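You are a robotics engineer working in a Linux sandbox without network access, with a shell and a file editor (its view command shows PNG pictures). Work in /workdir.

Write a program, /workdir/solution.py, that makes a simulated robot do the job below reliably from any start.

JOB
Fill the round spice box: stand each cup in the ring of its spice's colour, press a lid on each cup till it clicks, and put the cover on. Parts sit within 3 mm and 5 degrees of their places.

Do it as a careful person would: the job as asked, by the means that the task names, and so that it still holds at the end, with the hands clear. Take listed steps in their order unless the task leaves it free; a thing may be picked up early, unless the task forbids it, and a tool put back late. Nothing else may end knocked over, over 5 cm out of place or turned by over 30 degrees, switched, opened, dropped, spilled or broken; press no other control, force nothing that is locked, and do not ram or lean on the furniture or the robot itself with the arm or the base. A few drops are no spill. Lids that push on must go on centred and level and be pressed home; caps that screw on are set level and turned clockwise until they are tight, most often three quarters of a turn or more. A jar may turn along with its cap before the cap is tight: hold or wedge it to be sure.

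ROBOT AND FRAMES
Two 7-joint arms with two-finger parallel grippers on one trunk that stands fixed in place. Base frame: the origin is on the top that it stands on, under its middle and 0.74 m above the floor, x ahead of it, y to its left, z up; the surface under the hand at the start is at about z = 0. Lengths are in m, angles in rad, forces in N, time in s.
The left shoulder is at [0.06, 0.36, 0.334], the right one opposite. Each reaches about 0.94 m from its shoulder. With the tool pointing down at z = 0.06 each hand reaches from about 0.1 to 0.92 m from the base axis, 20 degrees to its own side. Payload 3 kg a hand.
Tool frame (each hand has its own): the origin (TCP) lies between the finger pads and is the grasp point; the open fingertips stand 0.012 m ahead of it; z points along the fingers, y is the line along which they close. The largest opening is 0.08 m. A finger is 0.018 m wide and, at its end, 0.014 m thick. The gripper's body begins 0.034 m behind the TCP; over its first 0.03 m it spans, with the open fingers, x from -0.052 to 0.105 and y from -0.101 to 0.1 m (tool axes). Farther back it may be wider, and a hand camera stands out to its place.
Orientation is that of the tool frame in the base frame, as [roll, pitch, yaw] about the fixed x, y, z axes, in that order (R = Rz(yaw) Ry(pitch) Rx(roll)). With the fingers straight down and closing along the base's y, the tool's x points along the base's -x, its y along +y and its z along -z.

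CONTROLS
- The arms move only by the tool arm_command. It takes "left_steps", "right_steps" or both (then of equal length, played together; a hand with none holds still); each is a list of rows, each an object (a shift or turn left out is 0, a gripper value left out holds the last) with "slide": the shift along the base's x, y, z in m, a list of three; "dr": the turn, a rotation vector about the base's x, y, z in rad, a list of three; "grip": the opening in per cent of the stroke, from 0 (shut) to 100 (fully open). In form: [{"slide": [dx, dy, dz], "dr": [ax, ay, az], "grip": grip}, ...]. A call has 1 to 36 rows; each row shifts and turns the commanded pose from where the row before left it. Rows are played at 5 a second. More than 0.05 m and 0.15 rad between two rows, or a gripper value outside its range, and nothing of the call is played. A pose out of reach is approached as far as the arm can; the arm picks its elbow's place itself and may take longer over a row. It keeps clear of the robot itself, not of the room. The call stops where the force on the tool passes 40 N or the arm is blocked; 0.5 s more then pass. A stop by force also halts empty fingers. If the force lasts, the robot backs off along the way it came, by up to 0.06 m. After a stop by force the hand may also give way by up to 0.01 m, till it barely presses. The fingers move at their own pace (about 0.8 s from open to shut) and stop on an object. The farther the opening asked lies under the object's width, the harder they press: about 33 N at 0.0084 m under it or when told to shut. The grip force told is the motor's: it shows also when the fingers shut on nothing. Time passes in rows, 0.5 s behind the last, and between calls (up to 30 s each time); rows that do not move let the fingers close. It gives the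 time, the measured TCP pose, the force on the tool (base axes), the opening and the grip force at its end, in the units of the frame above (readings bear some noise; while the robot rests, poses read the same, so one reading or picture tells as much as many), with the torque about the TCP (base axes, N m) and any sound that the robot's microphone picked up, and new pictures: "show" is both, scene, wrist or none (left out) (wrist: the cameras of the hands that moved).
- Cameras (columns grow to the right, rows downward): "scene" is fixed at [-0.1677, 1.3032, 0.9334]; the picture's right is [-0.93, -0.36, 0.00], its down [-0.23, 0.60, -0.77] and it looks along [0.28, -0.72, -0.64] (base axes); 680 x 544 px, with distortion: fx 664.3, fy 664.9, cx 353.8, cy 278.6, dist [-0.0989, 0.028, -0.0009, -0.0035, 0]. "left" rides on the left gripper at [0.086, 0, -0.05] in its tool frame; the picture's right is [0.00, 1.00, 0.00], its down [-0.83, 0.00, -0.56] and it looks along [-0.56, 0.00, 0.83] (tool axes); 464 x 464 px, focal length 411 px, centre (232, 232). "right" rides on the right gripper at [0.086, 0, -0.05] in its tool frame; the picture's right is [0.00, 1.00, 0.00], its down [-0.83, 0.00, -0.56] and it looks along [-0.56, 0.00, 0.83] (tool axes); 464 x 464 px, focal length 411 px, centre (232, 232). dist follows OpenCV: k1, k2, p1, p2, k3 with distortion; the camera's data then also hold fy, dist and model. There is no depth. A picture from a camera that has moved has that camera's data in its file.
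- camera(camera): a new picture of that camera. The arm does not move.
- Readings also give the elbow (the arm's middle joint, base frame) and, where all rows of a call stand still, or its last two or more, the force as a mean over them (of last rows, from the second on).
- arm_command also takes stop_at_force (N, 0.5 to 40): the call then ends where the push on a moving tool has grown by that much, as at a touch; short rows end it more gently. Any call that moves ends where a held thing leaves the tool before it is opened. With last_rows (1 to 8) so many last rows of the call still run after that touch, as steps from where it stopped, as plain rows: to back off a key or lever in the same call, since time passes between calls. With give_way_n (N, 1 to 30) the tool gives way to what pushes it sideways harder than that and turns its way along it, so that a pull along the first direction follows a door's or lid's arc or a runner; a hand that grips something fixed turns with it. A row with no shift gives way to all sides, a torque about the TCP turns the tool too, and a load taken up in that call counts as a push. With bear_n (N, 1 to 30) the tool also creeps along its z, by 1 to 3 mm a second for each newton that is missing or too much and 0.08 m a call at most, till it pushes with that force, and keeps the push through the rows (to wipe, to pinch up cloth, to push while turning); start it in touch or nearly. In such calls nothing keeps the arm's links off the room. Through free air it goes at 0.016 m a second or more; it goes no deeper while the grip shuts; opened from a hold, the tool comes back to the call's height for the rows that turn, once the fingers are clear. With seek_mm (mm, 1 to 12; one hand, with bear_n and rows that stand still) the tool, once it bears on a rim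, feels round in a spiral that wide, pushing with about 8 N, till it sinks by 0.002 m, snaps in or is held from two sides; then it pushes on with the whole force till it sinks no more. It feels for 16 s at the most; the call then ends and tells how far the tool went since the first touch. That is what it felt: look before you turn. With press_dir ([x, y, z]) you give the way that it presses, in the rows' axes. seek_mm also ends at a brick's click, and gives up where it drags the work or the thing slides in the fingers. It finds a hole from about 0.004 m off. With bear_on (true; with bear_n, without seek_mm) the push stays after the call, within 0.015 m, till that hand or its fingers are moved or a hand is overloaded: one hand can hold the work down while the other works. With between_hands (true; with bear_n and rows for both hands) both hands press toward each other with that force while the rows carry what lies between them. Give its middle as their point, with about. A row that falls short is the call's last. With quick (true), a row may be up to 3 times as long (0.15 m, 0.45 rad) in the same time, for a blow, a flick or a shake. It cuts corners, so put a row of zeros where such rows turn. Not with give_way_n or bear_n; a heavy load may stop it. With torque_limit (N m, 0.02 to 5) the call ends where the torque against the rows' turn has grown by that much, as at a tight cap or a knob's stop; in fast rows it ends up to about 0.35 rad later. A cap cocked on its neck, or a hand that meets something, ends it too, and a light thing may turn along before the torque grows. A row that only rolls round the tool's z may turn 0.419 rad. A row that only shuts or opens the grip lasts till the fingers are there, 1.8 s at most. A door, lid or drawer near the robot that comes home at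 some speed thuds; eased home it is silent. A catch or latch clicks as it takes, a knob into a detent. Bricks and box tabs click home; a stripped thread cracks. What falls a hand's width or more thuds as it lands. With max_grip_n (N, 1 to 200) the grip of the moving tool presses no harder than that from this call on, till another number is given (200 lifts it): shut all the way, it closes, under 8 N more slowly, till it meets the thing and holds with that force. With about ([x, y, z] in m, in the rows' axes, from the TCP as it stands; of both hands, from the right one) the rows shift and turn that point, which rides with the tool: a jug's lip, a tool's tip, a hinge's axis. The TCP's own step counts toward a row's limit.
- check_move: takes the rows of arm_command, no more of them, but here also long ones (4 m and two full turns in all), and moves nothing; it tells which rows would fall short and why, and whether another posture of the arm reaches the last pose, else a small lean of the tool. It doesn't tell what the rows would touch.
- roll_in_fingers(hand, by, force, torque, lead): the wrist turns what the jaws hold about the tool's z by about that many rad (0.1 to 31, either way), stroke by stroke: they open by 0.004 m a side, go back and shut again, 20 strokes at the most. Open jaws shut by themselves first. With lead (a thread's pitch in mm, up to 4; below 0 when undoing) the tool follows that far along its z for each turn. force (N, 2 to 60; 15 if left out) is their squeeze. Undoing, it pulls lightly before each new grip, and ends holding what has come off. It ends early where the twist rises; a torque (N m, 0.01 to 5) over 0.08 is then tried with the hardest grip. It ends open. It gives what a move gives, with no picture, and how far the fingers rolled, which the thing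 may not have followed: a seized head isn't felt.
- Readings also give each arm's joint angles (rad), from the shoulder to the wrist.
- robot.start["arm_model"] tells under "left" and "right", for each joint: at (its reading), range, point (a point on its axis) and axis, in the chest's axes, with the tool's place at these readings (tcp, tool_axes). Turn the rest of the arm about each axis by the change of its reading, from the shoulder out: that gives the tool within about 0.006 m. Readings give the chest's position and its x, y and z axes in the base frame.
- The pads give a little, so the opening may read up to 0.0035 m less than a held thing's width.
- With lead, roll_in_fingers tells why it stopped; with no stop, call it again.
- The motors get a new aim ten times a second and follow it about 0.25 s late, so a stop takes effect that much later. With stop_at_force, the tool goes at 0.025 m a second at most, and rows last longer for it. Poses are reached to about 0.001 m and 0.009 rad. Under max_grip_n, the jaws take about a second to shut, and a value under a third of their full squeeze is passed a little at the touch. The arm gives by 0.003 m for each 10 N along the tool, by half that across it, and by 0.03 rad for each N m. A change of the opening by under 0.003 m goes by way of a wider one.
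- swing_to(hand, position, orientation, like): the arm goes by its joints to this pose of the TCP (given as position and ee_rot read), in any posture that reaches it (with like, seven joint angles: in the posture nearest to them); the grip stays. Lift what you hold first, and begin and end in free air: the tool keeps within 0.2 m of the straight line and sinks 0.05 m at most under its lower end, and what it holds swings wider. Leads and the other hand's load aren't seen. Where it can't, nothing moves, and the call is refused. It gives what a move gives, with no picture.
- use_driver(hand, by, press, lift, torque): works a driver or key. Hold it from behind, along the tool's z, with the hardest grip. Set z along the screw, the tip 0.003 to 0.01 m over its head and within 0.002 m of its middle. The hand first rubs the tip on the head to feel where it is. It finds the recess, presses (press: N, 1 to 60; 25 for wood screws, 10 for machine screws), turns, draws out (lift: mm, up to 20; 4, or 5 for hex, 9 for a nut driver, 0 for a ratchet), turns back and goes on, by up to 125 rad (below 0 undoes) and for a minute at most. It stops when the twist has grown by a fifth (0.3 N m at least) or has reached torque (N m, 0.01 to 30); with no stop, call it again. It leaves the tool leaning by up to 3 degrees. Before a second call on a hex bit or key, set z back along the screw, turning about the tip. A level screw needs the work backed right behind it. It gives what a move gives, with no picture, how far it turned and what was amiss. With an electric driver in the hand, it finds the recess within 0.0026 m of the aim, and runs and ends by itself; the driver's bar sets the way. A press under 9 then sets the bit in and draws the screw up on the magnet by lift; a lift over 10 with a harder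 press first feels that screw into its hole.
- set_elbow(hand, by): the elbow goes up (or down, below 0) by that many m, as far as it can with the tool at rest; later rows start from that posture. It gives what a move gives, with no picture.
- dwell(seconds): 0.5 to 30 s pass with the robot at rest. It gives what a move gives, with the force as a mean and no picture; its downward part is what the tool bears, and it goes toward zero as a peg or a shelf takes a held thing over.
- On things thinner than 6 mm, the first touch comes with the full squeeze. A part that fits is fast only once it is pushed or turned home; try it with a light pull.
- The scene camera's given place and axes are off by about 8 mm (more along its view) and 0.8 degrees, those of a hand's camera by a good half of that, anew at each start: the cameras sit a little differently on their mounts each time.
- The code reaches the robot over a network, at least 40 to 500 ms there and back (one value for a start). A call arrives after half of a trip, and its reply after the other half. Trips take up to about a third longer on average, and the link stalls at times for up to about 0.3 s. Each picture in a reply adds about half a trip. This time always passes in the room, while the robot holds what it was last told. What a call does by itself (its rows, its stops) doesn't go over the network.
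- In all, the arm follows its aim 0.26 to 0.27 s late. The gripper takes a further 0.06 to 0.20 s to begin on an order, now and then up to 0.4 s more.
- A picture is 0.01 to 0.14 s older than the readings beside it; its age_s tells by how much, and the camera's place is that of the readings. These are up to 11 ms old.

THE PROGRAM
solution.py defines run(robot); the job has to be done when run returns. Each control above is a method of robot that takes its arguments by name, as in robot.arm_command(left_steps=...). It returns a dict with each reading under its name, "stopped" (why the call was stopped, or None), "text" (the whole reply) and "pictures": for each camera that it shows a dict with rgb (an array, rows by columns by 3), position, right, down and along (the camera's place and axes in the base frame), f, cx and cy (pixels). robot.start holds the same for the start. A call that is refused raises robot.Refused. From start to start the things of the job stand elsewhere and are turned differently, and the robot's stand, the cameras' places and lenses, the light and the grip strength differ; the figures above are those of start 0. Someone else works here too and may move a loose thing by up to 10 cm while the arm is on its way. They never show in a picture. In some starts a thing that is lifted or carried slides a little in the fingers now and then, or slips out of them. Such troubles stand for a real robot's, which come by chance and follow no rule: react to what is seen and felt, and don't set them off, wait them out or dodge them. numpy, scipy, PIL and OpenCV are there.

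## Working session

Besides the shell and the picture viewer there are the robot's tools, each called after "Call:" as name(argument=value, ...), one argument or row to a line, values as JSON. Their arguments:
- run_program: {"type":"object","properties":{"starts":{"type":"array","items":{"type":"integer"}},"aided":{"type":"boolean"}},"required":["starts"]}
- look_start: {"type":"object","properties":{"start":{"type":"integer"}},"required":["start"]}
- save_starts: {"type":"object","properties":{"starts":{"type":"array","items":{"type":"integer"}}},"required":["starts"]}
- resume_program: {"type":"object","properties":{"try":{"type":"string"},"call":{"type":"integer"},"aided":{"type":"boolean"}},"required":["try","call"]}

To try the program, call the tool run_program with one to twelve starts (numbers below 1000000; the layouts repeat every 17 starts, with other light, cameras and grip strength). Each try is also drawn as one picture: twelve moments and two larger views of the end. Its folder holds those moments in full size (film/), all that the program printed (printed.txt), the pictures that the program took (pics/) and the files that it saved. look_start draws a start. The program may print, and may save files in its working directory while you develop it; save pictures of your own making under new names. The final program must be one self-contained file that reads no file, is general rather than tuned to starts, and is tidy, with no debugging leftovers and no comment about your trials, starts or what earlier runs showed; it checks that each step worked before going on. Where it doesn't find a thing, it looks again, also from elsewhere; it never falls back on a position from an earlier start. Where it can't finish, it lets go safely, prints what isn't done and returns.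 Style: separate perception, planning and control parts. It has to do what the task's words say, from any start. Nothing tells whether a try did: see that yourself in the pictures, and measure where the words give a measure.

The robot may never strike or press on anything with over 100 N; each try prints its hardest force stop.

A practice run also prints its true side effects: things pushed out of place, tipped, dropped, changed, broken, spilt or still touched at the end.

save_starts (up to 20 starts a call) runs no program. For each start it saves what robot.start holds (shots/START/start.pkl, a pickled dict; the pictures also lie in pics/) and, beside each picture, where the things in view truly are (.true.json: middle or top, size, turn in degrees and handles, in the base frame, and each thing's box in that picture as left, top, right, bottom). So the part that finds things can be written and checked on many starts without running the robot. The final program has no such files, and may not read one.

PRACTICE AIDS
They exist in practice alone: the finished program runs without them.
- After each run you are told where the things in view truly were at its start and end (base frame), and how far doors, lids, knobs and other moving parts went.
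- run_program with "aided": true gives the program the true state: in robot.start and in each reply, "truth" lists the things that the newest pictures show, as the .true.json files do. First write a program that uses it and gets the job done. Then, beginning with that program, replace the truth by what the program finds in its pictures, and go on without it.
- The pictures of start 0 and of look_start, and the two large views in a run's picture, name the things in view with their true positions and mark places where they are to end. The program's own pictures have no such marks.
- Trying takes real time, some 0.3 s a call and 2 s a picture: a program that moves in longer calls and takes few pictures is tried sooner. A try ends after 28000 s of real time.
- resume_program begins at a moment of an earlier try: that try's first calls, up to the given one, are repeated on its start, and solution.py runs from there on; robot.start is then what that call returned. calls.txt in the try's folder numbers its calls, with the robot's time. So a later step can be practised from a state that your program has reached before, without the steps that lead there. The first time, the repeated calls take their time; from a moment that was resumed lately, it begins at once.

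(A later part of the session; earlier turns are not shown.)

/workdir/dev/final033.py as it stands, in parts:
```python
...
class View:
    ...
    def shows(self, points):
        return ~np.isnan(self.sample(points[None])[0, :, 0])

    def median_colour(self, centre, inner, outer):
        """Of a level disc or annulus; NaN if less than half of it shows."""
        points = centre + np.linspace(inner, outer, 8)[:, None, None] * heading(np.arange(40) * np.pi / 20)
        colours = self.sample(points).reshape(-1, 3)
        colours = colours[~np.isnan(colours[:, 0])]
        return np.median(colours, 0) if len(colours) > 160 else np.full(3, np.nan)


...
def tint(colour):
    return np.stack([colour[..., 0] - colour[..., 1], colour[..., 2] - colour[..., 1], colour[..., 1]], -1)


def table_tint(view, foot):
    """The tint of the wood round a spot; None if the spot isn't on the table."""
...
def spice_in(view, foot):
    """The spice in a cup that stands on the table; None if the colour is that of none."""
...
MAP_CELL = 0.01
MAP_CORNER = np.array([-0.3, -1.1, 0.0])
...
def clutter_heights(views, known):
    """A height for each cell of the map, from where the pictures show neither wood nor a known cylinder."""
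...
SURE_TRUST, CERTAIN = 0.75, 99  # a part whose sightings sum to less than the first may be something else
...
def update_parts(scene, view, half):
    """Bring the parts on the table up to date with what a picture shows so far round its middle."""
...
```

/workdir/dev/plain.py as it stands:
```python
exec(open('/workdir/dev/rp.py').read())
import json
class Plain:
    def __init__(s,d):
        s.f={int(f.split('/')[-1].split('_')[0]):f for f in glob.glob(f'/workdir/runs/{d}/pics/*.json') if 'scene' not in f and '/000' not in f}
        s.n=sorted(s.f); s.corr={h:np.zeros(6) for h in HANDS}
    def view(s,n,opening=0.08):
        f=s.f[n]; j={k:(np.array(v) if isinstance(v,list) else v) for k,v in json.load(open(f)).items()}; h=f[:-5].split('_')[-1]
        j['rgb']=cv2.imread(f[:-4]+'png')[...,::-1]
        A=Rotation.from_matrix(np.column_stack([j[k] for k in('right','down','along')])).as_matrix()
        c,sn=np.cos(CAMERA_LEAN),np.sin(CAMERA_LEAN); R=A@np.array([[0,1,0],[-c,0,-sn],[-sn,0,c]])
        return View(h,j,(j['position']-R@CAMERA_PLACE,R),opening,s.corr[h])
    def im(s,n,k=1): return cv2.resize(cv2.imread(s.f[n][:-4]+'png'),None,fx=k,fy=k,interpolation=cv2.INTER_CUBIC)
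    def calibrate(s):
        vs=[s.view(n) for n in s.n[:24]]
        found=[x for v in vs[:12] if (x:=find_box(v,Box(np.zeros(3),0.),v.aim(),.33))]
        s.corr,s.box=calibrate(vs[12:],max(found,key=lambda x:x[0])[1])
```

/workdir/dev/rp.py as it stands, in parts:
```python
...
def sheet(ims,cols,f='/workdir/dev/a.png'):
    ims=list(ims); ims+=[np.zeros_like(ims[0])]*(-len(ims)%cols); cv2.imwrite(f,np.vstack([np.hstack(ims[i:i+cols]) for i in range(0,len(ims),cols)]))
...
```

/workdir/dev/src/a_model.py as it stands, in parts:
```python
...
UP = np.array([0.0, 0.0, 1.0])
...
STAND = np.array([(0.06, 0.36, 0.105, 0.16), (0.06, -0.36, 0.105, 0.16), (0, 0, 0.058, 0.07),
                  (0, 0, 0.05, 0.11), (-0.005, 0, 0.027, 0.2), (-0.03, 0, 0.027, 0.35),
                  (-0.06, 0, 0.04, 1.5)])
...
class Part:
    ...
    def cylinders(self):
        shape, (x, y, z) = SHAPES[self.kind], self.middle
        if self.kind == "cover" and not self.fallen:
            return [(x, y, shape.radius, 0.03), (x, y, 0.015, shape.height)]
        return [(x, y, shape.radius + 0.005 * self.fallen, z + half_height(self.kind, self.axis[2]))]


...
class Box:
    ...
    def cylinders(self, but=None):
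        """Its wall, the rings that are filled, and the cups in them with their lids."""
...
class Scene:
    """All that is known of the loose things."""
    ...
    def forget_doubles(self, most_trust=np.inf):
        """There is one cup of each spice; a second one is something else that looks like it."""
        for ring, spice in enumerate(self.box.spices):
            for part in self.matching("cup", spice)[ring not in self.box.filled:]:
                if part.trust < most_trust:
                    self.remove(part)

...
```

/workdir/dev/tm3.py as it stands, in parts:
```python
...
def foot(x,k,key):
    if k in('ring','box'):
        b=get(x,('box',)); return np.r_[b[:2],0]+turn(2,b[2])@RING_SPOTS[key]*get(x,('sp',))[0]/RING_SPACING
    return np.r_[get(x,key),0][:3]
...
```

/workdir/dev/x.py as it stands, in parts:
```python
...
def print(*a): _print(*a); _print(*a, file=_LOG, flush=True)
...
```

```bash
cd /workdir && cat > dev/w2.py <<'E'
exec(open('/workdir/dev/plain.py').read())
cases={'034_start137':(0.155,-0.291),'034_start140':(0.146,0.282),'034_start144':(0.169,-0.23)}
ims=[]
for (d,xy),pics in zip(cases.items(),((375,38),(384,393),(39,560))):
    P=Plain(d); P.calibrate(); foot=np.r_[xy,0]
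    sc=Scene(P.box,[]); vs=[P.view(n) for n in P.n[:12]]
    for v in vs: update_parts(sc,v,.33)
    sc.forget_doubles(SURE_TRUST); h=clutter_heights(vs,sc.cylinders()+list(STAND))
    pickle.dump((vars(sc.box),[vars(p) for p in sc.parts],h),open(f'/workdir/dev/sc{d[-3:]}.pkl','wb'))
    print(d,[(p.kind,p.spice,p.foot[:2].round(3).tolist(),round(p.trust,2)) for p in sc.parts])
    print(P.n[-30:])
    m=cv2.applyColorMap(np.uint8(h/0.28*255)[::-1,::-1],cv2.COLORMAP_VIRIDIS)
    c=((foot-MAP_CORNER)/MAP_CELL)[:2]; m=cv2.resize(m,None,fx=3.57,fy=3.57,interpolation=cv2.INTER_NEAREST)
    cv2.circle(m,(int((229.5-c[1])*3.57),int((129.5-c[0])*3.57)),9,(0,0,255),1)
    ims.append(np.hstack([P.im(pics[0]),P.im(pics[1]),m[:464]]))
cv2.imwrite('/workdir/dev/a.png',np.vstack(ims))
E
python3 dev/w2.py
```

```text
034_start137 [('lid', '', [0.232, 0.368], 3.95), ('lid', '', [0.323, 0.457], 3.54), ('cover', '', [0.424, 0.27], 2.5), ('lid', '', [0.246, 0.272], 2.95), ('lid', '', [0.121, 0.077], 2.97), ('cup', 'coriander', [0.513, 0.084], 1.7), ('lid', '', [0.037, 0.155], 1.72), ('lid', '', [0.208, -0.212], 3.6), ('cup', 'pepper', [0.125, -0.066], 1.63), ('cup', 'salt', [0.287, -0.212], 3.4), ('cup', 'cardamom', [0.495, -0.044], 2.54), ('cup', 'turmeric', [0.237, -0.373], 3.21), ('lid', '', [0.452, -0.275], 3.94), ('lid', '', [0.113, -0.058], 0.6), ('cup', 'cinnamon', [0.518, -0.169], 1.51), ('cup', 'chilli', [0.123, -0.246], 1.49)]
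[393, 402, 407, 410, 413, 422, 430, 438, 441, 444, 452, 459, 469, 473, 476, 484, 491, 495, 498, 502, 510, 518, 523, 527, 530, 537, 546, 555, 558, 561]
034_start140 [('cover', '', [0.357, 0.519], 2.25), ('lid', '', [0.093, 0.573], 1.98), ('lid', '', [0.179, 0.446], 2.87), ('lid', '', [0.314, 0.687], 2.69), ('lid', '', [0.418, 0.696], 2.91), ('lid', '', [0.192, 0.257], 2.92), ('lid', '', [0.339, 0.041], 5.83), ('cup', 'cinnamon', [0.488, 0.058], 3.29), ('cup', 'cardamom', [0.233, 0.077], 2.88), ('cup', 'pepper', [0.104, 0.002], 2.81), ('cup', 'turmeric', [0.186, -0.016], 2.96), ('cup', 'chilli', [0.061, 0.155], 1.95), ('lid', '', [0.305, -0.102], 3.89), ('cup', 'salt', [0.251, -0.184], 3.48), ('cup', 'coriander', [0.502, -0.126], 1.74)]
[721, 724, 727, 731, 736, 739, 742, 745, 748, 752, 759, 762, 765, 768, 771, 775, 778, 782, 785, 788, 792, 796, 799, 802, 805, 808, 814, 817, 820, 824]
034_start144 [('lid', '', [0.249, 0.391], 3.86), ('cover', '', [0.408, 0.195], 2.7), ('lid', '', [0.244, 0.296], 2.93), ('lid', '', [0.17, 0.272], 2.93), ('lid', '', [0.168, 0.133], 3.56), ('lid', '', [0.129, -0.085], 2.92), ('cup', 'coriander', [0.311, -0.209], 2.74), ('lid', '', [0.315, -0.433], 2.95), ('cup', 'turmeric', [0.197, -0.421], 2.51), ('cup', 'salt', [0.249, -0.284], 3.19), ('cup', 'cardamom', [0.333, -0.302], 2.57), ('lid', '', [0.168, -0.231], 2.92), ('cup', 'pepper', [0.466, -0.378], 3.01), ('cup', 'cinnamon', [0.475, -0.258], 2.97), ('cup', 'chilli', [0.49, -0.185], 2.34)]
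[398, 406, 413, 418, 421, 424, 430, 439, 452, 455, 458, 467, 477, 480, 483, 489, 498, 507, 510, 513, 520, 531, 535, 538, 541, 548, 556, 560, 563, 566]
```

View /workdir/dev/a.png

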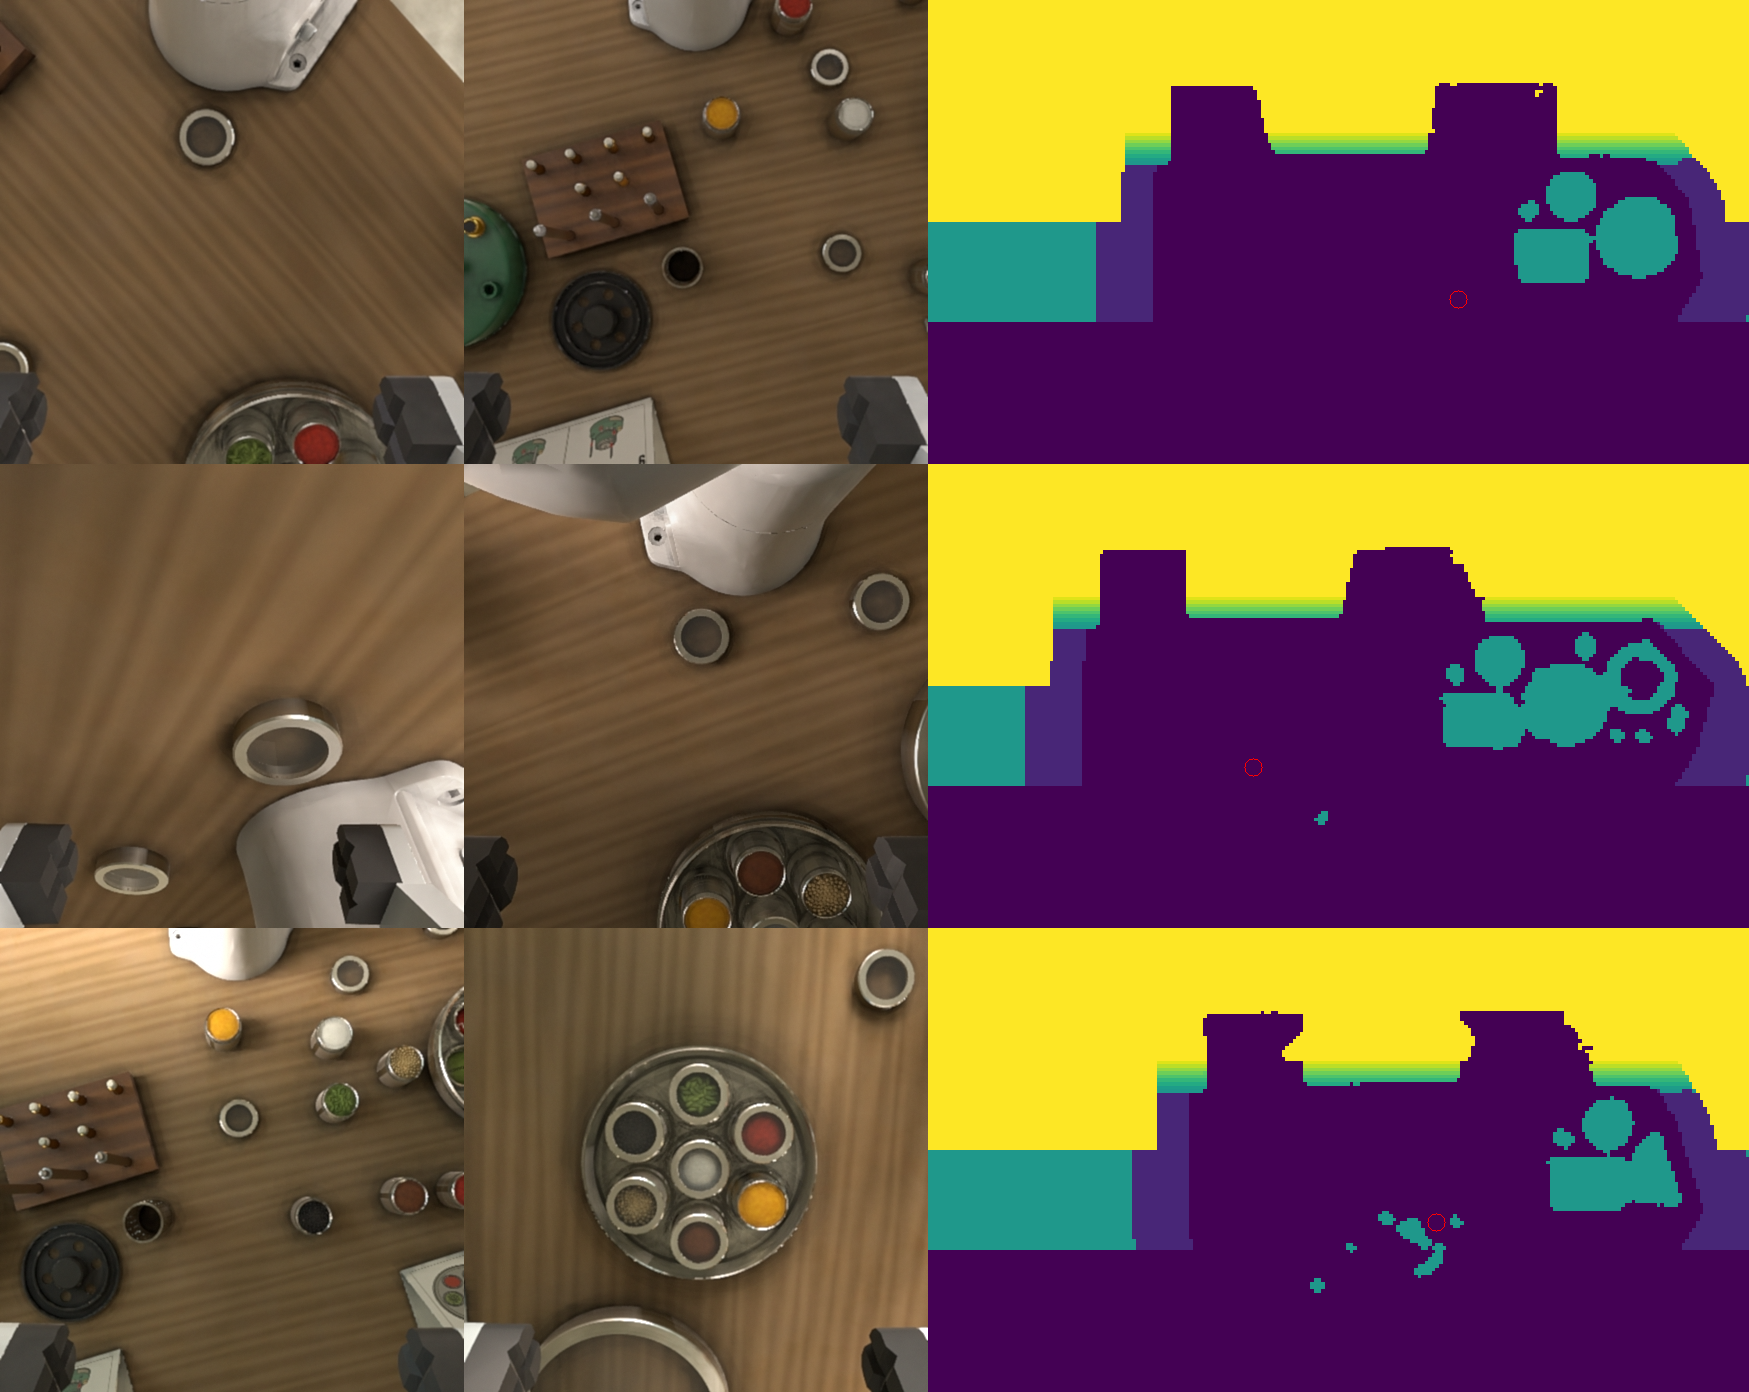

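```bash
cd /workdir && cat > dev/w3.py <<'E'
exec(open('/workdir/dev/plain.py').read())
d='034_start146'
P=Plain(d); P.calibrate()
sc=Scene(P.box,[]); vs=[P.view(n) for n in P.n[:12]]
for v in vs: update_parts(sc,v,.33)
print(P.box)
print(d,[(p.kind,p.spice,p.foot[:2].round(3).tolist(),round(p.trust,2)) for p in sc.parts])
sc.forget_doubles(SURE_TRUST); h=clutter_heights(vs,sc.cylinders()+list(STAND))
T=dict(salt=(0.093,-0.143),turmeric=(0.495,-0.066),chilli=(0.4,-0.184),cardamom=(0.391,-0.341),pepper=(0.183,-0.121),coriander=(0.208,-0.207),cinnamon=(0.171,-0.018))
for s,xy in T.items():
    foot=np.r_[xy,0]
    for n,v in zip(P.n,vs):
        if v.shows(foot[None]+0.04*UP)[0]:
            c=v.median_colour(foot + 0.038 * UP, 0.003, 0.014); t=table_tint(v,foot)
            print(s,n,v.hand,np.exp(c)-8,t,None if t is None else tint(c)-t,spice_in(v,foot),np.exp(v.median_colour(foot,0.034,0.06))-8)
m=cv2.applyColorMap(np.uint8(h/0.28*255)[::-1,::-1],cv2.COLORMAP_VIRIDIS); m=cv2.resize(m,None,fx=4.035,fy=3.57,interpolation=cv2.INTER_NEAREST)[:464,:928]
ims=[P.im(n) for n in P.n[2:12]]+[m[:,:464],m[:,464:]]
sheet(ims,4)
E
python3 dev/w3.py
```

```text
Box(centre=array([0.335, 0.04 , 0.   ]), yaw=np.float64(4.710128534409201), spices=('salt', 'cardamom', 'pepper', 'coriander', 'cinnamon', 'turmeric', 'chilli'), filled=frozenset(), lidded=frozenset(), covered=False)
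034_start146 [('lid', '', [0.161, 0.476], 2.94), ('lid', '', [0.209, 0.383], 3.92), ('cover', '', [0.405, 0.311], 2.53), ('lid', '', [0.186, 0.205], 2.95), ('lid', '', [0.147, 0.101], 1.98), ('lid', '', [0.094, 0.238], 1.98), ('lid', '', [0.496, 0.054], 2.95), ('cup', 'salt', [0.092, -0.142], 0.9), ('cup', 'pepper', [0.182, -0.123], 0.77), ('cup', 'cinnamon', [0.173, -0.015], 0.76), ('cup', 'turmeric', [0.491, -0.062], 0.85), ('cup', 'coriander', [0.749, 0.102], 0.62), ('cup', 'cinnamon', [0.723, 0.159], 0.49), ('cup', 'coriander', [0.592, 0.193], 0.46), ('cup', 'coriander', [0.453, -0.599], 2.09)]
salt 19 left [159.062 144.261 111.685] [ 0.26  -0.469  4.253] [-0.168  0.229  0.773] salt [84.411 62.673 35.832]
salt 41 right [155.392 123.733  91.58 ] None None None [84.194 53.859 28.22 ]
salt 44 right [185.213 147.027 108.864] None None None [100.589  65.217  35.151]
turmeric 23 left [131.57   85.83   13.845] [ 0.242 -0.46   4.07 ] [ 0.155 -0.997  0.471] turmeric [67.357 50.928 28.387]
turmeric 41 right [147.811  83.933  12.263] None None None [75.509 49.146 26.117]
turmeric 48 right [137.6    77.841  10.745] None None None [69.576 45.116 23.562]
chilli 37 right [110.132  29.852  17.539] None None None [82.928 54.935 30.104]
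chilli 41 right [110.552  29.486  17.479] None None None [82.407 54.649 29.787]
chilli 44 right [130.321  36.213  21.958] None None None [98.087 65.783 37.042]
chilli 48 right [103.398  27.103  15.304] None None None [75.646 50.005 27.   ]
cardamom 34 right [58.892 57.798 20.496] None None None [78.246 52.365 29.118]
cardamom 37 right [65.917 64.602 23.314] None None None [84.22  56.013 30.891]
cardamom 41 right [62.971 60.697 21.841] None None None [81.006 53.415 29.353]
cardamom 52 right [66.108 64.533 24.354] None None None [84.694 57.057 31.746]
pepper 19 left [28.264 24.397 18.4  ] [ 0.256 -0.489  4.112] [-0.144  0.285 -0.634] pepper [71.009 53.073 30.037]
pepper 37 right [30.239 21.448 14.918] None None None [70.083 45.181 23.399]
pepper 41 right [31.669 22.69  15.552] None None None [72.388 46.314 23.901]
pepper 44 right [36.054 26.093 18.141] None None None [87.828 56.77  30.565]
coriander 19 left [102.431  81.028  44.558] [ 0.245 -0.465  4.181] [-0.029 -0.062  0.308] coriander [75.425 57.401 33.232]
coriander 34 right [96.784 66.326 34.355] None None None [78.137 50.969 27.508]
coriander 37 right [98.733 68.601 35.943] None None None [81.462 53.484 28.991]
coriander 41 right [100.88   69.168  35.453] None None None [79.992 52.795 28.414]
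coriander 44 right [135.276  93.351  49.414] None None None [95.87  63.585 35.489]
cinnamon 16 left [74.29  41.314 22.076] [ 0.258 -0.482  4.111] [ 0.254 -0.012 -0.213] cinnamon [70.358 52.248 29.111]
cinnamon 19 left [77.028 43.115 23.428] [ 0.263 -0.483  4.137] [ 0.246 -0.003 -0.203] cinnamon [73.328 54.631 30.684]
cinnamon 41 right [81.433 39.059 19.842] None None None [76.295 48.479 25.185]
cinnamon 44 right [98.17  48.381 25.612] None None None [93.442 60.367 32.617]
```

View /workdir/dev/a.png

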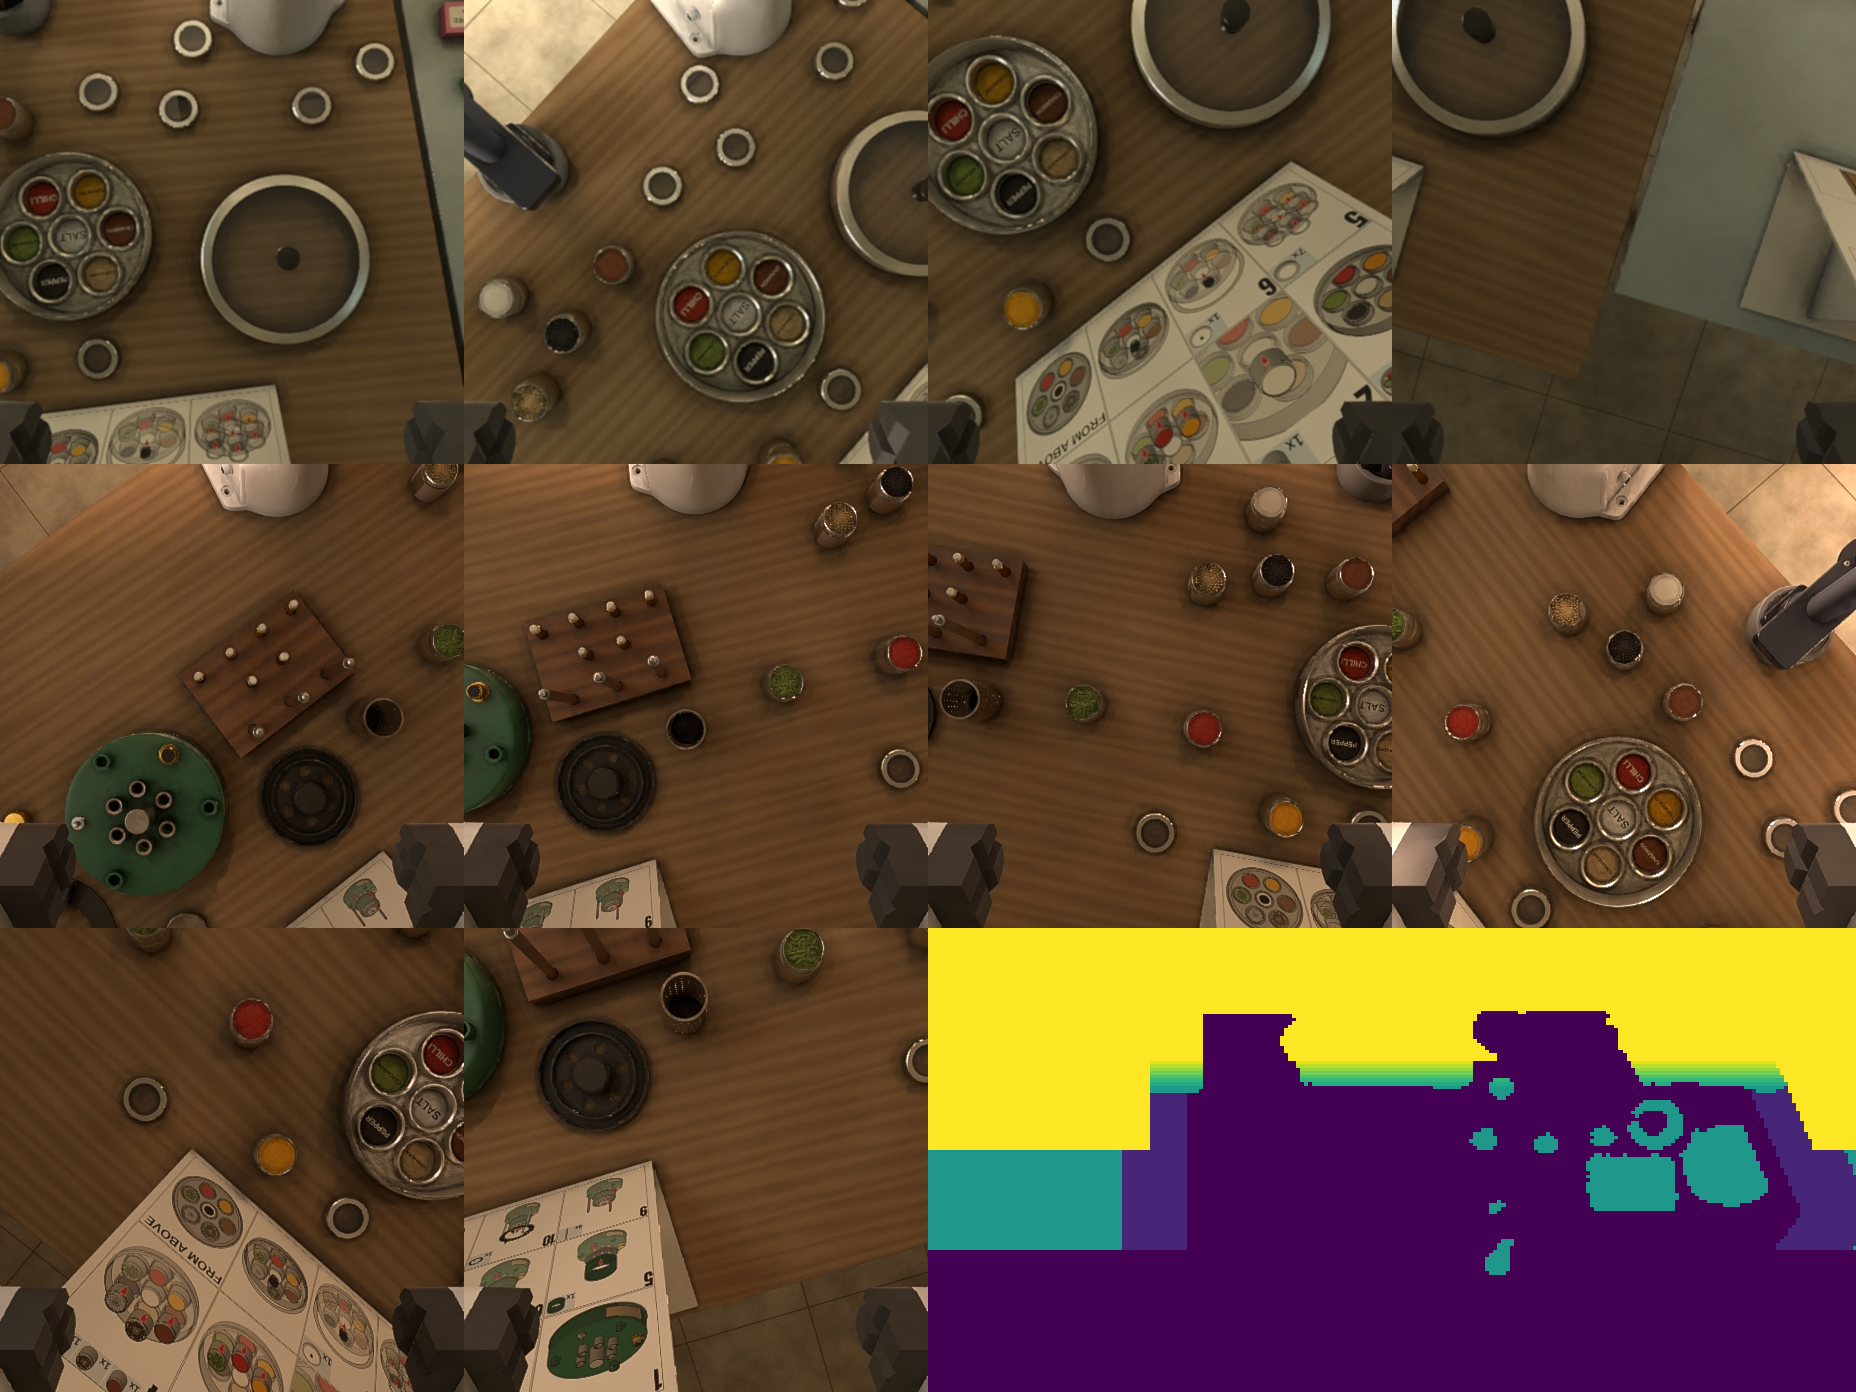

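Call:
save_starts(
  starts=[200,201,202,203,204,205,206,207,208,209,210,211,212,213,214,215,216,217,218,219],
)

```text
shots/200: start.pkl, pics/000_scene.true.json, pics/000_right.true.json, pics/000_left.true.json
shots/201: start.pkl, pics/000_scene.true.json, pics/000_right.true.json, pics/000_left.true.json
shots/202: start.pkl, pics/000_scene.true.json, pics/000_right.true.json, pics/000_left.true.json
shots/203: start.pkl, pics/000_scene.true.json, pics/000_right.true.json, pics/000_left.true.json
shots/204: start.pkl, pics/000_scene.true.json, pics/000_right.true.json, pics/000_left.true.json
shots/205: start.pkl, pics/000_scene.true.json, pics/000_right.true.json, pics/000_left.true.json
shots/206: start.pkl, pics/000_scene.true.json, pics/000_right.true.json, pics/000_left.true.json
shots/207: start.pkl, pics/000_scene.true.json, pics/000_right.true.json, pics/000_left.true.json
shots/208: start.pkl, pics/000_scene.true.json, pics/000_right.true.json, pics/000_left.true.json
shots/209: start.pkl, pics/000_scene.true.json, pics/000_right.true.json, pics/000_left.true.json
shots/210: start.pkl, pics/000_scene.true.json, pics/000_right.true.json, pics/000_left.true.json
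shots/211: start.pkl, pics/000_scene.true.json, pics/000_right.true.json, pics/000_left.true.json
shots/212: start.pkl, pics/000_scene.true.json, pics/000_right.true.json, pics/000_left.true.json
shots/213: start.pkl, pics/000_scene.true.json, pics/000_right.true.json, pics/000_left.true.json
shots/214: start.pkl, pics/000_scene.true.json, pics/000_right.true.json, pics/000_left.true.json
shots/215: start.pkl, pics/000_scene.true.json, pics/000_right.true.json, pics/000_left.true.json
shots/216: start.pkl, pics/000_scene.true.json, pics/000_right.true.json, pics/000_left.true.json
shots/217: start.pkl, pics/000_scene.true.json, pics/000_right.true.json, pics/000_left.true.json
shots/218: start.pkl, pics/000_scene.true.json, pics/000_right.true.json, pics/000_left.true.json
shots/219: start.pkl, pics/000_scene.true.json, pics/000_right.true.json, pics/000_left.true.json
```

```bash
cd /workdir; ls shots/200 shots/200/pics; cat shots/200/pics/*left*.true.json | head -c 900; cat dev/data.py | head -40; cat dev/src/f_ctl.py
```

```text
shots/200:
pics
start.pkl

shots/200/pics:
000_left.json
000_left.png
000_left.true.json
000_right.json
000_right.png
000_right.true.json
000_scene.json
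000_scene.png
000_scene.true.json
{"time_s": 0.0, "things": [{"name": "round spice box", "centre": [0.329, 0.454, 0.018], "size": [0.215, 0.215, 0.035], "yaw": -91.0, "tilt": 0, "foot_top_z": [0.0, 0.035], "box": [0, 311, 32, 382]}, {"name": "salt cup", "centre": [0.514, 0.031, 0.02], "size": [0.048, 0.048, 0.04], "yaw": 152.0, "tilt": 0, "foot_top_z": [0.0, 0.04]}, {"name": "turmeric cup", "centre": [0.397, 0.252, 0.02], "size": [0.048, 0.048, 0.04], "yaw": 90.0, "tilt": 0, "foot_top_z": [0.0, 0.04]}, {"name": "chilli cup", "centre": [0.531, 0.29, 0.02], "size": [0.048, 0.048, 0.04], "yaw": 112.0, "tilt": 0, "foot_top_z": [0.0, 0.04]}, {"name": "cardamom cup", "centre": [0.283, 0.206, 0.02], "size": [0.048, 0.048, 0.04], "yaw": -99.0, "tilt": 0, "foot_top_z": [0.0, 0.04]}, {"name": "pepper cup", "centre": [0.314, 0.283, 0.02], "size": [0.048, 0.048, 0.04], "yaw": -68.0, "tilt": 0, "foot_top_z": [0.0, 0.04]}, {"name": "cimport pickle,glob
LAY=pickle.load(open('/workdir/dev/layouts.pkl','rb'))
def survey(i):
    f=glob.glob(f'/workdir/runs/00[456]_start{i}/survey.pkl')[0]
    return pickle.load(open(f,'rb'))['shots']


# ======================================================================================
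# Control
# ======================================================================================

MOST_ROWS = 36
CREEP = 0.0015   # the length of a row where a touch is likely
TOUCH_FORCE = 3
GUARD_FORCE = 5  # a move through what should be free air ends at this touch


class Arms:
    """Turns postures, short straight moves and grips into calls of the robot, and keeps its last readings."""

    def __init__(self, robot):
        self.robot, self.state = robot, robot.start
        self.corrections = {hand: np.zeros(6) for hand in HANDS}
        self.clicks = 0
        self.refusals = 0  # in a row

    def joints(self, hand):
        return np.array(self.state[hand + "_joint angles"])

    def pose(self, hand):
        rotation = Rotation.from_euler("xyz", self.state[hand + "_ee_rot"])
        return np.array(self.state[hand + "_position"]), rotation.as_matrix()

    def opening(self, hand):
        return self.state[hand + "_opening"]

    def force(self, hand):
        return np.array(self.state[hand + "_wrist_force"])

    def call(self, control, **arguments):
        """False if the robot refuses the call or is stopped."""
        try:
            self.state = control(**arguments)
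        except self.robot.Refused:
            self.refusals += 1
            return False
        self.refusals = 0
        self.clicks += any(sound in str(self.state.get("heard")) for sound in ("snap", "click"))
        return not self.state["stopped"]

    def picture(self, hand):
        """A picture from the wrist, once that has come to rest."""
        self.call(self.robot.dwell, seconds=0.5)
        picture = self.robot.camera(camera=hand)["pictures"][hand]
        return View(hand, picture, self.pose(hand), self.opening(hand), self.corrections[hand])

    def rows(self, hand, rows, **options):
        return self.call(self.robot.arm_command, **{hand + "_steps": rows}, **options)

    def set_opening(self, hand, opening):
        self.rows(hand, [{"grip": float(np.clip(100 * opening / FULL_OPENING, 0, 100))}])

    def swing(self, hand, joints):
        """Go by the joints to a posture."""
        position, rotation = (part[0] for part in tool_pose(hand, joints))
        return self.call(self.robot.swing_to, hand=hand, position=position.tolist(), like=np.asarray(joints).tolist(),
                         orientation=Rotation.from_matrix(rotation).as_euler("xyz").tolist())

    def slide(self, hand, way, rotation=None, step=0.012, **options):
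        """Go straight from point to point nearby, turning on the first stretch. False if the robot is stopped."""
        here, axes = self.pose(hand)
        spin = np.zeros(3) if rotation is None else Rotation.from_matrix(rotation @ axes.T).as_rotvec()
        rows = []
        for point in way:
            count = int(max(np.linalg.norm(point - here) / step, np.linalg.norm(spin) / 0.06)) + 1
            rows += [{"slide": ((point - here) / count).tolist(), "dr": (spin / count).tolist()}] * count
            here, spin = point, np.zeros(3)
        return all(self.rows(hand, rows[i:i + MOST_ROWS], **options) for i in range(0, len(rows), MOST_ROWS))

    def bring_foot(self, grip, foot):
        """Take out what is left between the place of the grip's foot and its aim."""
        for _ in range(3):
            miss = foot - grip.foot_at(self.pose(grip.hand))
            if np.abs(miss).max() < 0.0006:
                break
            if not self.slide(grip.hand, [self.pose(grip.hand)[0] + miss], step=CREEP, stop_at_force=GUARD_FORCE):
                return False
        return True

    def push_down(self, hand, depth, force):
        """Go slowly down by so much, or until the tool pushes with this force. True if it did push."""
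        return not self.slide(hand, [self.pose(hand)[0] - depth * UP], step=CREEP, stop_at_force=force)

    def work_in(self, hand, shift, radius):
        """Bear down lightly and spiral round a point so far off, so that a part which has caught on a rim drops in."""
        turns = np.arange(25) / 10
        way = np.minimum(turns / 1.3, 1)[:, None] * (shift + radius * heading(2 * np.pi * turns))
        steps = np.diff(np.vstack([way, np.tile(shift, (5, 1))]), axis=0)
        self.rows(hand, [{"slide": step.tolist()} for step in steps], bear_n=TOUCH_FORCE, press_dir=(-UP).tolist())
```

Call:
save_starts(
  starts=[220,221,222,223,224,225,226,227,228,229,230,231,232,233,234,235,236,237,238,239],
)

```text
shots/220: start.pkl, pics/000_scene.true.json, pics/000_right.true.json, pics/000_left.true.json
shots/221: start.pkl, pics/000_scene.true.json, pics/000_right.true.json, pics/000_left.true.json
shots/222: start.pkl, pics/000_scene.true.json, pics/000_right.true.json, pics/000_left.true.json
shots/223: start.pkl, pics/000_scene.true.json, pics/000_right.true.json, pics/000_left.true.json
shots/224: start.pkl, pics/000_scene.true.json, pics/000_right.true.json, pics/000_left.true.json
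shots/225: start.pkl, pics/000_scene.true.json, pics/000_right.true.json, pics/000_left.true.json
shots/226: start.pkl, pics/000_scene.true.json, pics/000_right.true.json, pics/000_left.true.json
shots/227: start.pkl, pics/000_scene.true.json, pics/000_right.true.json, pics/000_left.true.json
shots/228: start.pkl, pics/000_scene.true.json, pics/000_right.true.json, pics/000_left.true.json
shots/229: start.pkl, pics/000_scene.true.json, pics/000_right.true.json, pics/000_left.true.json
shots/230: start.pkl, pics/000_scene.true.json, pics/000_right.true.json, pics/000_left.true.json
shots/231: start.pkl, pics/000_scene.true.json, pics/000_right.true.json, pics/000_left.true.json
shots/232: start.pkl, pics/000_scene.true.json, pics/000_right.true.json, pics/000_left.true.json
shots/233: start.pkl, pics/000_scene.true.json, pics/000_right.true.json, pics/000_left.true.json
shots/234: start.pkl, pics/000_scene.true.json, pics/000_right.true.json, pics/000_left.true.json
shots/235: start.pkl, pics/000_scene.true.json, pics/000_right.true.json, pics/000_left.true.json
shots/236: start.pkl, pics/000_scene.true.json, pics/000_right.true.json, pics/000_left.true.json
shots/237: start.pkl, pics/000_scene.true.json, pics/000_right.true.json, pics/000_left.true.json
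shots/238: start.pkl, pics/000_scene.true.json, pics/000_right.true.json, pics/000_left.true.json
shots/239: start.pkl, pics/000_scene.true.json, pics/000_right.true.json, pics/000_left.true.json
```

Call:
save_starts(
  starts=[240,241,242,243,244,245,246,247,248,249,250,251,252,253,254,255,256,257,258,259],
)

```text
shots/240: start.pkl, pics/000_scene.true.json, pics/000_right.true.json, pics/000_left.true.json
shots/241: start.pkl, pics/000_scene.true.json, pics/000_right.true.json, pics/000_left.true.json
shots/242: start.pkl, pics/000_scene.true.json, pics/000_right.true.json, pics/000_left.true.json
shots/243: start.pkl, pics/000_scene.true.json, pics/000_right.true.json, pics/000_left.true.json
shots/244: start.pkl, pics/000_scene.true.json, pics/000_right.true.json, pics/000_left.true.json
shots/245: start.pkl, pics/000_scene.true.json, pics/000_right.true.json, pics/000_left.true.json
shots/246: start.pkl, pics/000_scene.true.json, pics/000_right.true.json, pics/000_left.true.json
shots/247: start.pkl, pics/000_scene.true.json, pics/000_right.true.json, pics/000_left.true.json
shots/248: start.pkl, pics/000_scene.true.json, pics/000_right.true.json, pics/000_left.true.json
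shots/249: start.pkl, pics/000_scene.true.json, pics/000_right.true.json, pics/000_left.true.json
shots/250: start.pkl, pics/000_scene.true.json, pics/000_right.true.json, pics/000_left.true.json
shots/251: start.pkl, pics/000_scene.true.json, pics/000_right.true.json, pics/000_left.true.json
shots/252: start.pkl, pics/000_scene.true.json, pics/000_right.true.json, pics/000_left.true.json
shots/253: start.pkl, pics/000_scene.true.json, pics/000_right.true.json, pics/000_left.true.json
shots/254: start.pkl, pics/000_scene.true.json, pics/000_right.true.json, pics/000_left.true.json
shots/255: start.pkl, pics/000_scene.true.json, pics/000_right.true.json, pics/000_left.true.json
shots/256: start.pkl, pics/000_scene.true.json, pics/000_right.true.json, pics/000_left.true.json
shots/257: start.pkl, pics/000_scene.true.json, pics/000_right.true.json, pics/000_left.true.json
shots/258: start.pkl, pics/000_scene.true.json, pics/000_right.true.json, pics/000_left.true.json
shots/259: start.pkl, pics/000_scene.true.json, pics/000_right.true.json, pics/000_left.true.json
```

Call:
save_starts(
  starts=[260,261,262,263,264,265,266,267,268,269,270,271,272,273,274,275,276,277,278,279],
)

```text
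shots/260: start.pkl, pics/000_scene.true.json, pics/000_right.true.json, pics/000_left.true.json
shots/261: start.pkl, pics/000_scene.true.json, pics/000_right.true.json, pics/000_left.true.json
shots/262: start.pkl, pics/000_scene.true.json, pics/000_right.true.json, pics/000_left.true.json
shots/263: start.pkl, pics/000_scene.true.json, pics/000_right.true.json, pics/000_left.true.json
shots/264: start.pkl, pics/000_scene.true.json, pics/000_right.true.json, pics/000_left.true.json
shots/265: start.pkl, pics/000_scene.true.json, pics/000_right.true.json, pics/000_left.true.json
shots/266: start.pkl, pics/000_scene.true.json, pics/000_right.true.json, pics/000_left.true.json
shots/267: start.pkl, pics/000_scene.true.json, pics/000_right.true.json, pics/000_left.true.json
shots/268: start.pkl, pics/000_scene.true.json, pics/000_right.true.json, pics/000_left.true.json
shots/269: start.pkl, pics/000_scene.true.json, pics/000_right.true.json, pics/000_left.true.json
shots/270: start.pkl, pics/000_scene.true.json, pics/000_right.true.json, pics/000_left.true.json
shots/271: start.pkl, pics/000_scene.true.json, pics/000_right.true.json, pics/000_left.true.json
shots/272: start.pkl, pics/000_scene.true.json, pics/000_right.true.json, pics/000_left.true.json
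shots/273: start.pkl, pics/000_scene.true.json, pics/000_right.true.json, pics/000_left.true.json
shots/274: start.pkl, pics/000_scene.true.json, pics/000_right.true.json, pics/000_left.true.json
shots/275: start.pkl, pics/000_scene.true.json, pics/000_right.true.json, pics/000_left.true.json
shots/276: start.pkl, pics/000_scene.true.json, pics/000_right.true.json, pics/000_left.true.json
shots/277: start.pkl, pics/000_scene.true.json, pics/000_right.true.json, pics/000_left.true.json
shots/278: start.pkl, pics/000_scene.true.json, pics/000_right.true.json, pics/000_left.true.json
shots/279: start.pkl, pics/000_scene.true.json, pics/000_right.true.json, pics/000_left.true.json
```

Call:
save_starts(
  starts=[280,281,282,283,284,285,286,287,288,289,290,291,292,293,294,295,296,297,298,299],
)

```text
shots/280: start.pkl, pics/000_scene.true.json, pics/000_right.true.json, pics/000_left.true.json
shots/281: start.pkl, pics/000_scene.true.json, pics/000_right.true.json, pics/000_left.true.json
shots/282: start.pkl, pics/000_scene.true.json, pics/000_right.true.json, pics/000_left.true.json
shots/283: start.pkl, pics/000_scene.true.json, pics/000_right.true.json, pics/000_left.true.json
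shots/284: start.pkl, pics/000_scene.true.json, pics/000_right.true.json, pics/000_left.true.json
shots/285: start.pkl, pics/000_scene.true.json, pics/000_right.true.json, pics/000_left.true.json
shots/286: start.pkl, pics/000_scene.true.json, pics/000_right.true.json, pics/000_left.true.json
shots/287: start.pkl, pics/000_scene.true.json, pics/000_right.true.json, pics/000_left.true.json
shots/288: start.pkl, pics/000_scene.true.json, pics/000_right.true.json, pics/000_left.true.json
shots/289: start.pkl, pics/000_scene.true.json, pics/000_right.true.json, pics/000_left.true.json
shots/290: start.pkl, pics/000_scene.true.json, pics/000_right.true.json, pics/000_left.true.json
shots/291: start.pkl, pics/000_scene.true.json, pics/000_right.true.json, pics/000_left.true.json
shots/292: start.pkl, pics/000_scene.true.json, pics/000_right.true.json, pics/000_left.true.json
shots/293: start.pkl, pics/000_scene.true.json, pics/000_right.true.json, pics/000_left.true.json
shots/294: start.pkl, pics/000_scene.true.json, pics/000_right.true.json, pics/000_left.true.json
shots/295: start.pkl, pics/000_scene.true.json, pics/000_right.true.json, pics/000_left.true.json
shots/296: start.pkl, pics/000_scene.true.json, pics/000_right.true.json, pics/000_left.true.json
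shots/297: start.pkl, pics/000_scene.true.json, pics/000_right.true.json, pics/000_left.true.json
shots/298: start.pkl, pics/000_scene.true.json, pics/000_right.true.json, pics/000_left.true.json
shots/299: start.pkl, pics/000_scene.true.json, pics/000_right.true.json, pics/000_left.true.json
```

Call:
save_starts(
  starts=[300,301,302,303,304,305,306,307,308,309,310,311,312,313,314,315,316,317,318,319],
)

```text
shots/300: start.pkl, pics/000_scene.true.json, pics/000_right.true.json, pics/000_left.true.json
shots/301: start.pkl, pics/000_scene.true.json, pics/000_right.true.json, pics/000_left.true.json
shots/302: start.pkl, pics/000_scene.true.json, pics/000_right.true.json, pics/000_left.true.json
shots/303: start.pkl, pics/000_scene.true.json, pics/000_right.true.json, pics/000_left.true.json
shots/304: start.pkl, pics/000_scene.true.json, pics/000_right.true.json, pics/000_left.true.json
shots/305: start.pkl, pics/000_scene.true.json, pics/000_right.true.json, pics/000_left.true.json
shots/306: start.pkl, pics/000_scene.true.json, pics/000_right.true.json, pics/000_left.true.json
shots/307: start.pkl, pics/000_scene.true.json, pics/000_right.true.json, pics/000_left.true.json
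shots/308: start.pkl, pics/000_scene.true.json, pics/000_right.true.json, pics/000_left.true.json
shots/309: start.pkl, pics/000_scene.true.json, pics/000_right.true.json, pics/000_left.true.json
shots/310: start.pkl, pics/000_scene.true.json, pics/000_right.true.json, pics/000_left.true.json
shots/311: start.pkl, pics/000_scene.true.json, pics/000_right.true.json, pics/000_left.true.json
shots/312: start.pkl, pics/000_scene.true.json, pics/000_right.true.json, pics/000_left.true.json
shots/313: start.pkl, pics/000_scene.true.json, pics/000_right.true.json, pics/000_left.true.json
shots/314: start.pkl, pics/000_scene.true.json, pics/000_right.true.json, pics/000_left.true.json
shots/315: start.pkl, pics/000_scene.true.json, pics/000_right.true.json, pics/000_left.true.json
shots/316: start.pkl, pics/000_scene.true.json, pics/000_right.true.json, pics/000_left.true.json
shots/317: start.pkl, pics/000_scene.true.json, pics/000_right.true.json, pics/000_left.true.json
shots/318: start.pkl, pics/000_scene.true.json, pics/000_right.true.json, pics/000_left.true.json
shots/319: start.pkl, pics/000_scene.true.json, pics/000_right.true.json, pics/000_left.true.json
```

Call:
save_starts(
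  starts=[320,321,322,323,324,325,326,327,328,329,330,331,332,333,334,335,336,337,338,339],
)

```text
shots/320: start.pkl, pics/000_scene.true.json, pics/000_right.true.json, pics/000_left.true.json
shots/321: start.pkl, pics/000_scene.true.json, pics/000_right.true.json, pics/000_left.true.json
shots/322: start.pkl, pics/000_scene.true.json, pics/000_right.true.json, pics/000_left.true.json
shots/323: start.pkl, pics/000_scene.true.json, pics/000_right.true.json, pics/000_left.true.json
shots/324: start.pkl, pics/000_scene.true.json, pics/000_right.true.json, pics/000_left.true.json
shots/325: start.pkl, pics/000_scene.true.json, pics/000_right.true.json, pics/000_left.true.json
shots/326: start.pkl, pics/000_scene.true.json, pics/000_right.true.json, pics/000_left.true.json
shots/327: start.pkl, pics/000_scene.true.json, pics/000_right.true.json, pics/000_left.true.json
shots/328: start.pkl, pics/000_scene.true.json, pics/000_right.true.json, pics/000_left.true.json
shots/329: start.pkl, pics/000_scene.true.json, pics/000_right.true.json, pics/000_left.true.json
shots/330: start.pkl, pics/000_scene.true.json, pics/000_right.true.json, pics/000_left.true.json
shots/331: start.pkl, pics/000_scene.true.json, pics/000_right.true.json, pics/000_left.true.json
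shots/332: start.pkl, pics/000_scene.true.json, pics/000_right.true.json, pics/000_left.true.json
shots/333: start.pkl, pics/000_scene.true.json, pics/000_right.true.json, pics/000_left.true.json
shots/334: start.pkl, pics/000_scene.true.json, pics/000_right.true.json, pics/000_left.true.json
shots/335: start.pkl, pics/000_scene.true.json, pics/000_right.true.json, pics/000_left.true.json
shots/336: start.pkl, pics/000_scene.true.json, pics/000_right.true.json, pics/000_left.true.json
shots/337: start.pkl, pics/000_scene.true.json, pics/000_right.true.json, pics/000_left.true.json
shots/338: start.pkl, pics/000_scene.true.json, pics/000_right.true.json, pics/000_left.true.json
shots/339: start.pkl, pics/000_scene.true.json, pics/000_right.true.json, pics/000_left.true.json
```

Call:
save_starts(
  starts=[340,341,342,343,344,345,346,347,348,349,350,351,352,353,354,355,356,357,358,359],
)

```text
shots/340: start.pkl, pics/000_scene.true.json, pics/000_right.true.json, pics/000_left.true.json
shots/341: start.pkl, pics/000_scene.true.json, pics/000_right.true.json, pics/000_left.true.json
shots/342: start.pkl, pics/000_scene.true.json, pics/000_right.true.json, pics/000_left.true.json
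shots/343: start.pkl, pics/000_scene.true.json, pics/000_right.true.json, pics/000_left.true.json
shots/344: start.pkl, pics/000_scene.true.json, pics/000_right.true.json, pics/000_left.true.json
shots/345: start.pkl, pics/000_scene.true.json, pics/000_right.true.json, pics/000_left.true.json
shots/346: start.pkl, pics/000_scene.true.json, pics/000_right.true.json, pics/000_left.true.json
shots/347: start.pkl, pics/000_scene.true.json, pics/000_right.true.json, pics/000_left.true.json
shots/348: start.pkl, pics/000_scene.true.json, pics/000_right.true.json, pics/000_left.true.json
shots/349: start.pkl, pics/000_scene.true.json, pics/000_right.true.json, pics/000_left.true.json
shots/350: start.pkl, pics/000_scene.true.json, pics/000_right.true.json, pics/000_left.true.json
shots/351: start.pkl, pics/000_scene.true.json, pics/000_right.true.json, pics/000_left.true.json
shots/352: start.pkl, pics/000_scene.true.json, pics/000_right.true.json, pics/000_left.true.json
shots/353: start.pkl, pics/000_scene.true.json, pics/000_right.true.json, pics/000_left.true.json
shots/354: start.pkl, pics/000_scene.true.json, pics/000_right.true.json, pics/000_left.true.json
shots/355: start.pkl, pics/000_scene.true.json, pics/000_right.true.json, pics/000_left.true.json
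shots/356: start.pkl, pics/000_scene.true.json, pics/000_right.true.json, pics/000_left.true.json
shots/357: start.pkl, pics/000_scene.true.json, pics/000_right.true.json, pics/000_left.true.json
shots/358: start.pkl, pics/000_scene.true.json, pics/000_right.true.json, pics/000_left.true.json
shots/359: start.pkl, pics/000_scene.true.json, pics/000_right.true.json, pics/000_left.true.json
```

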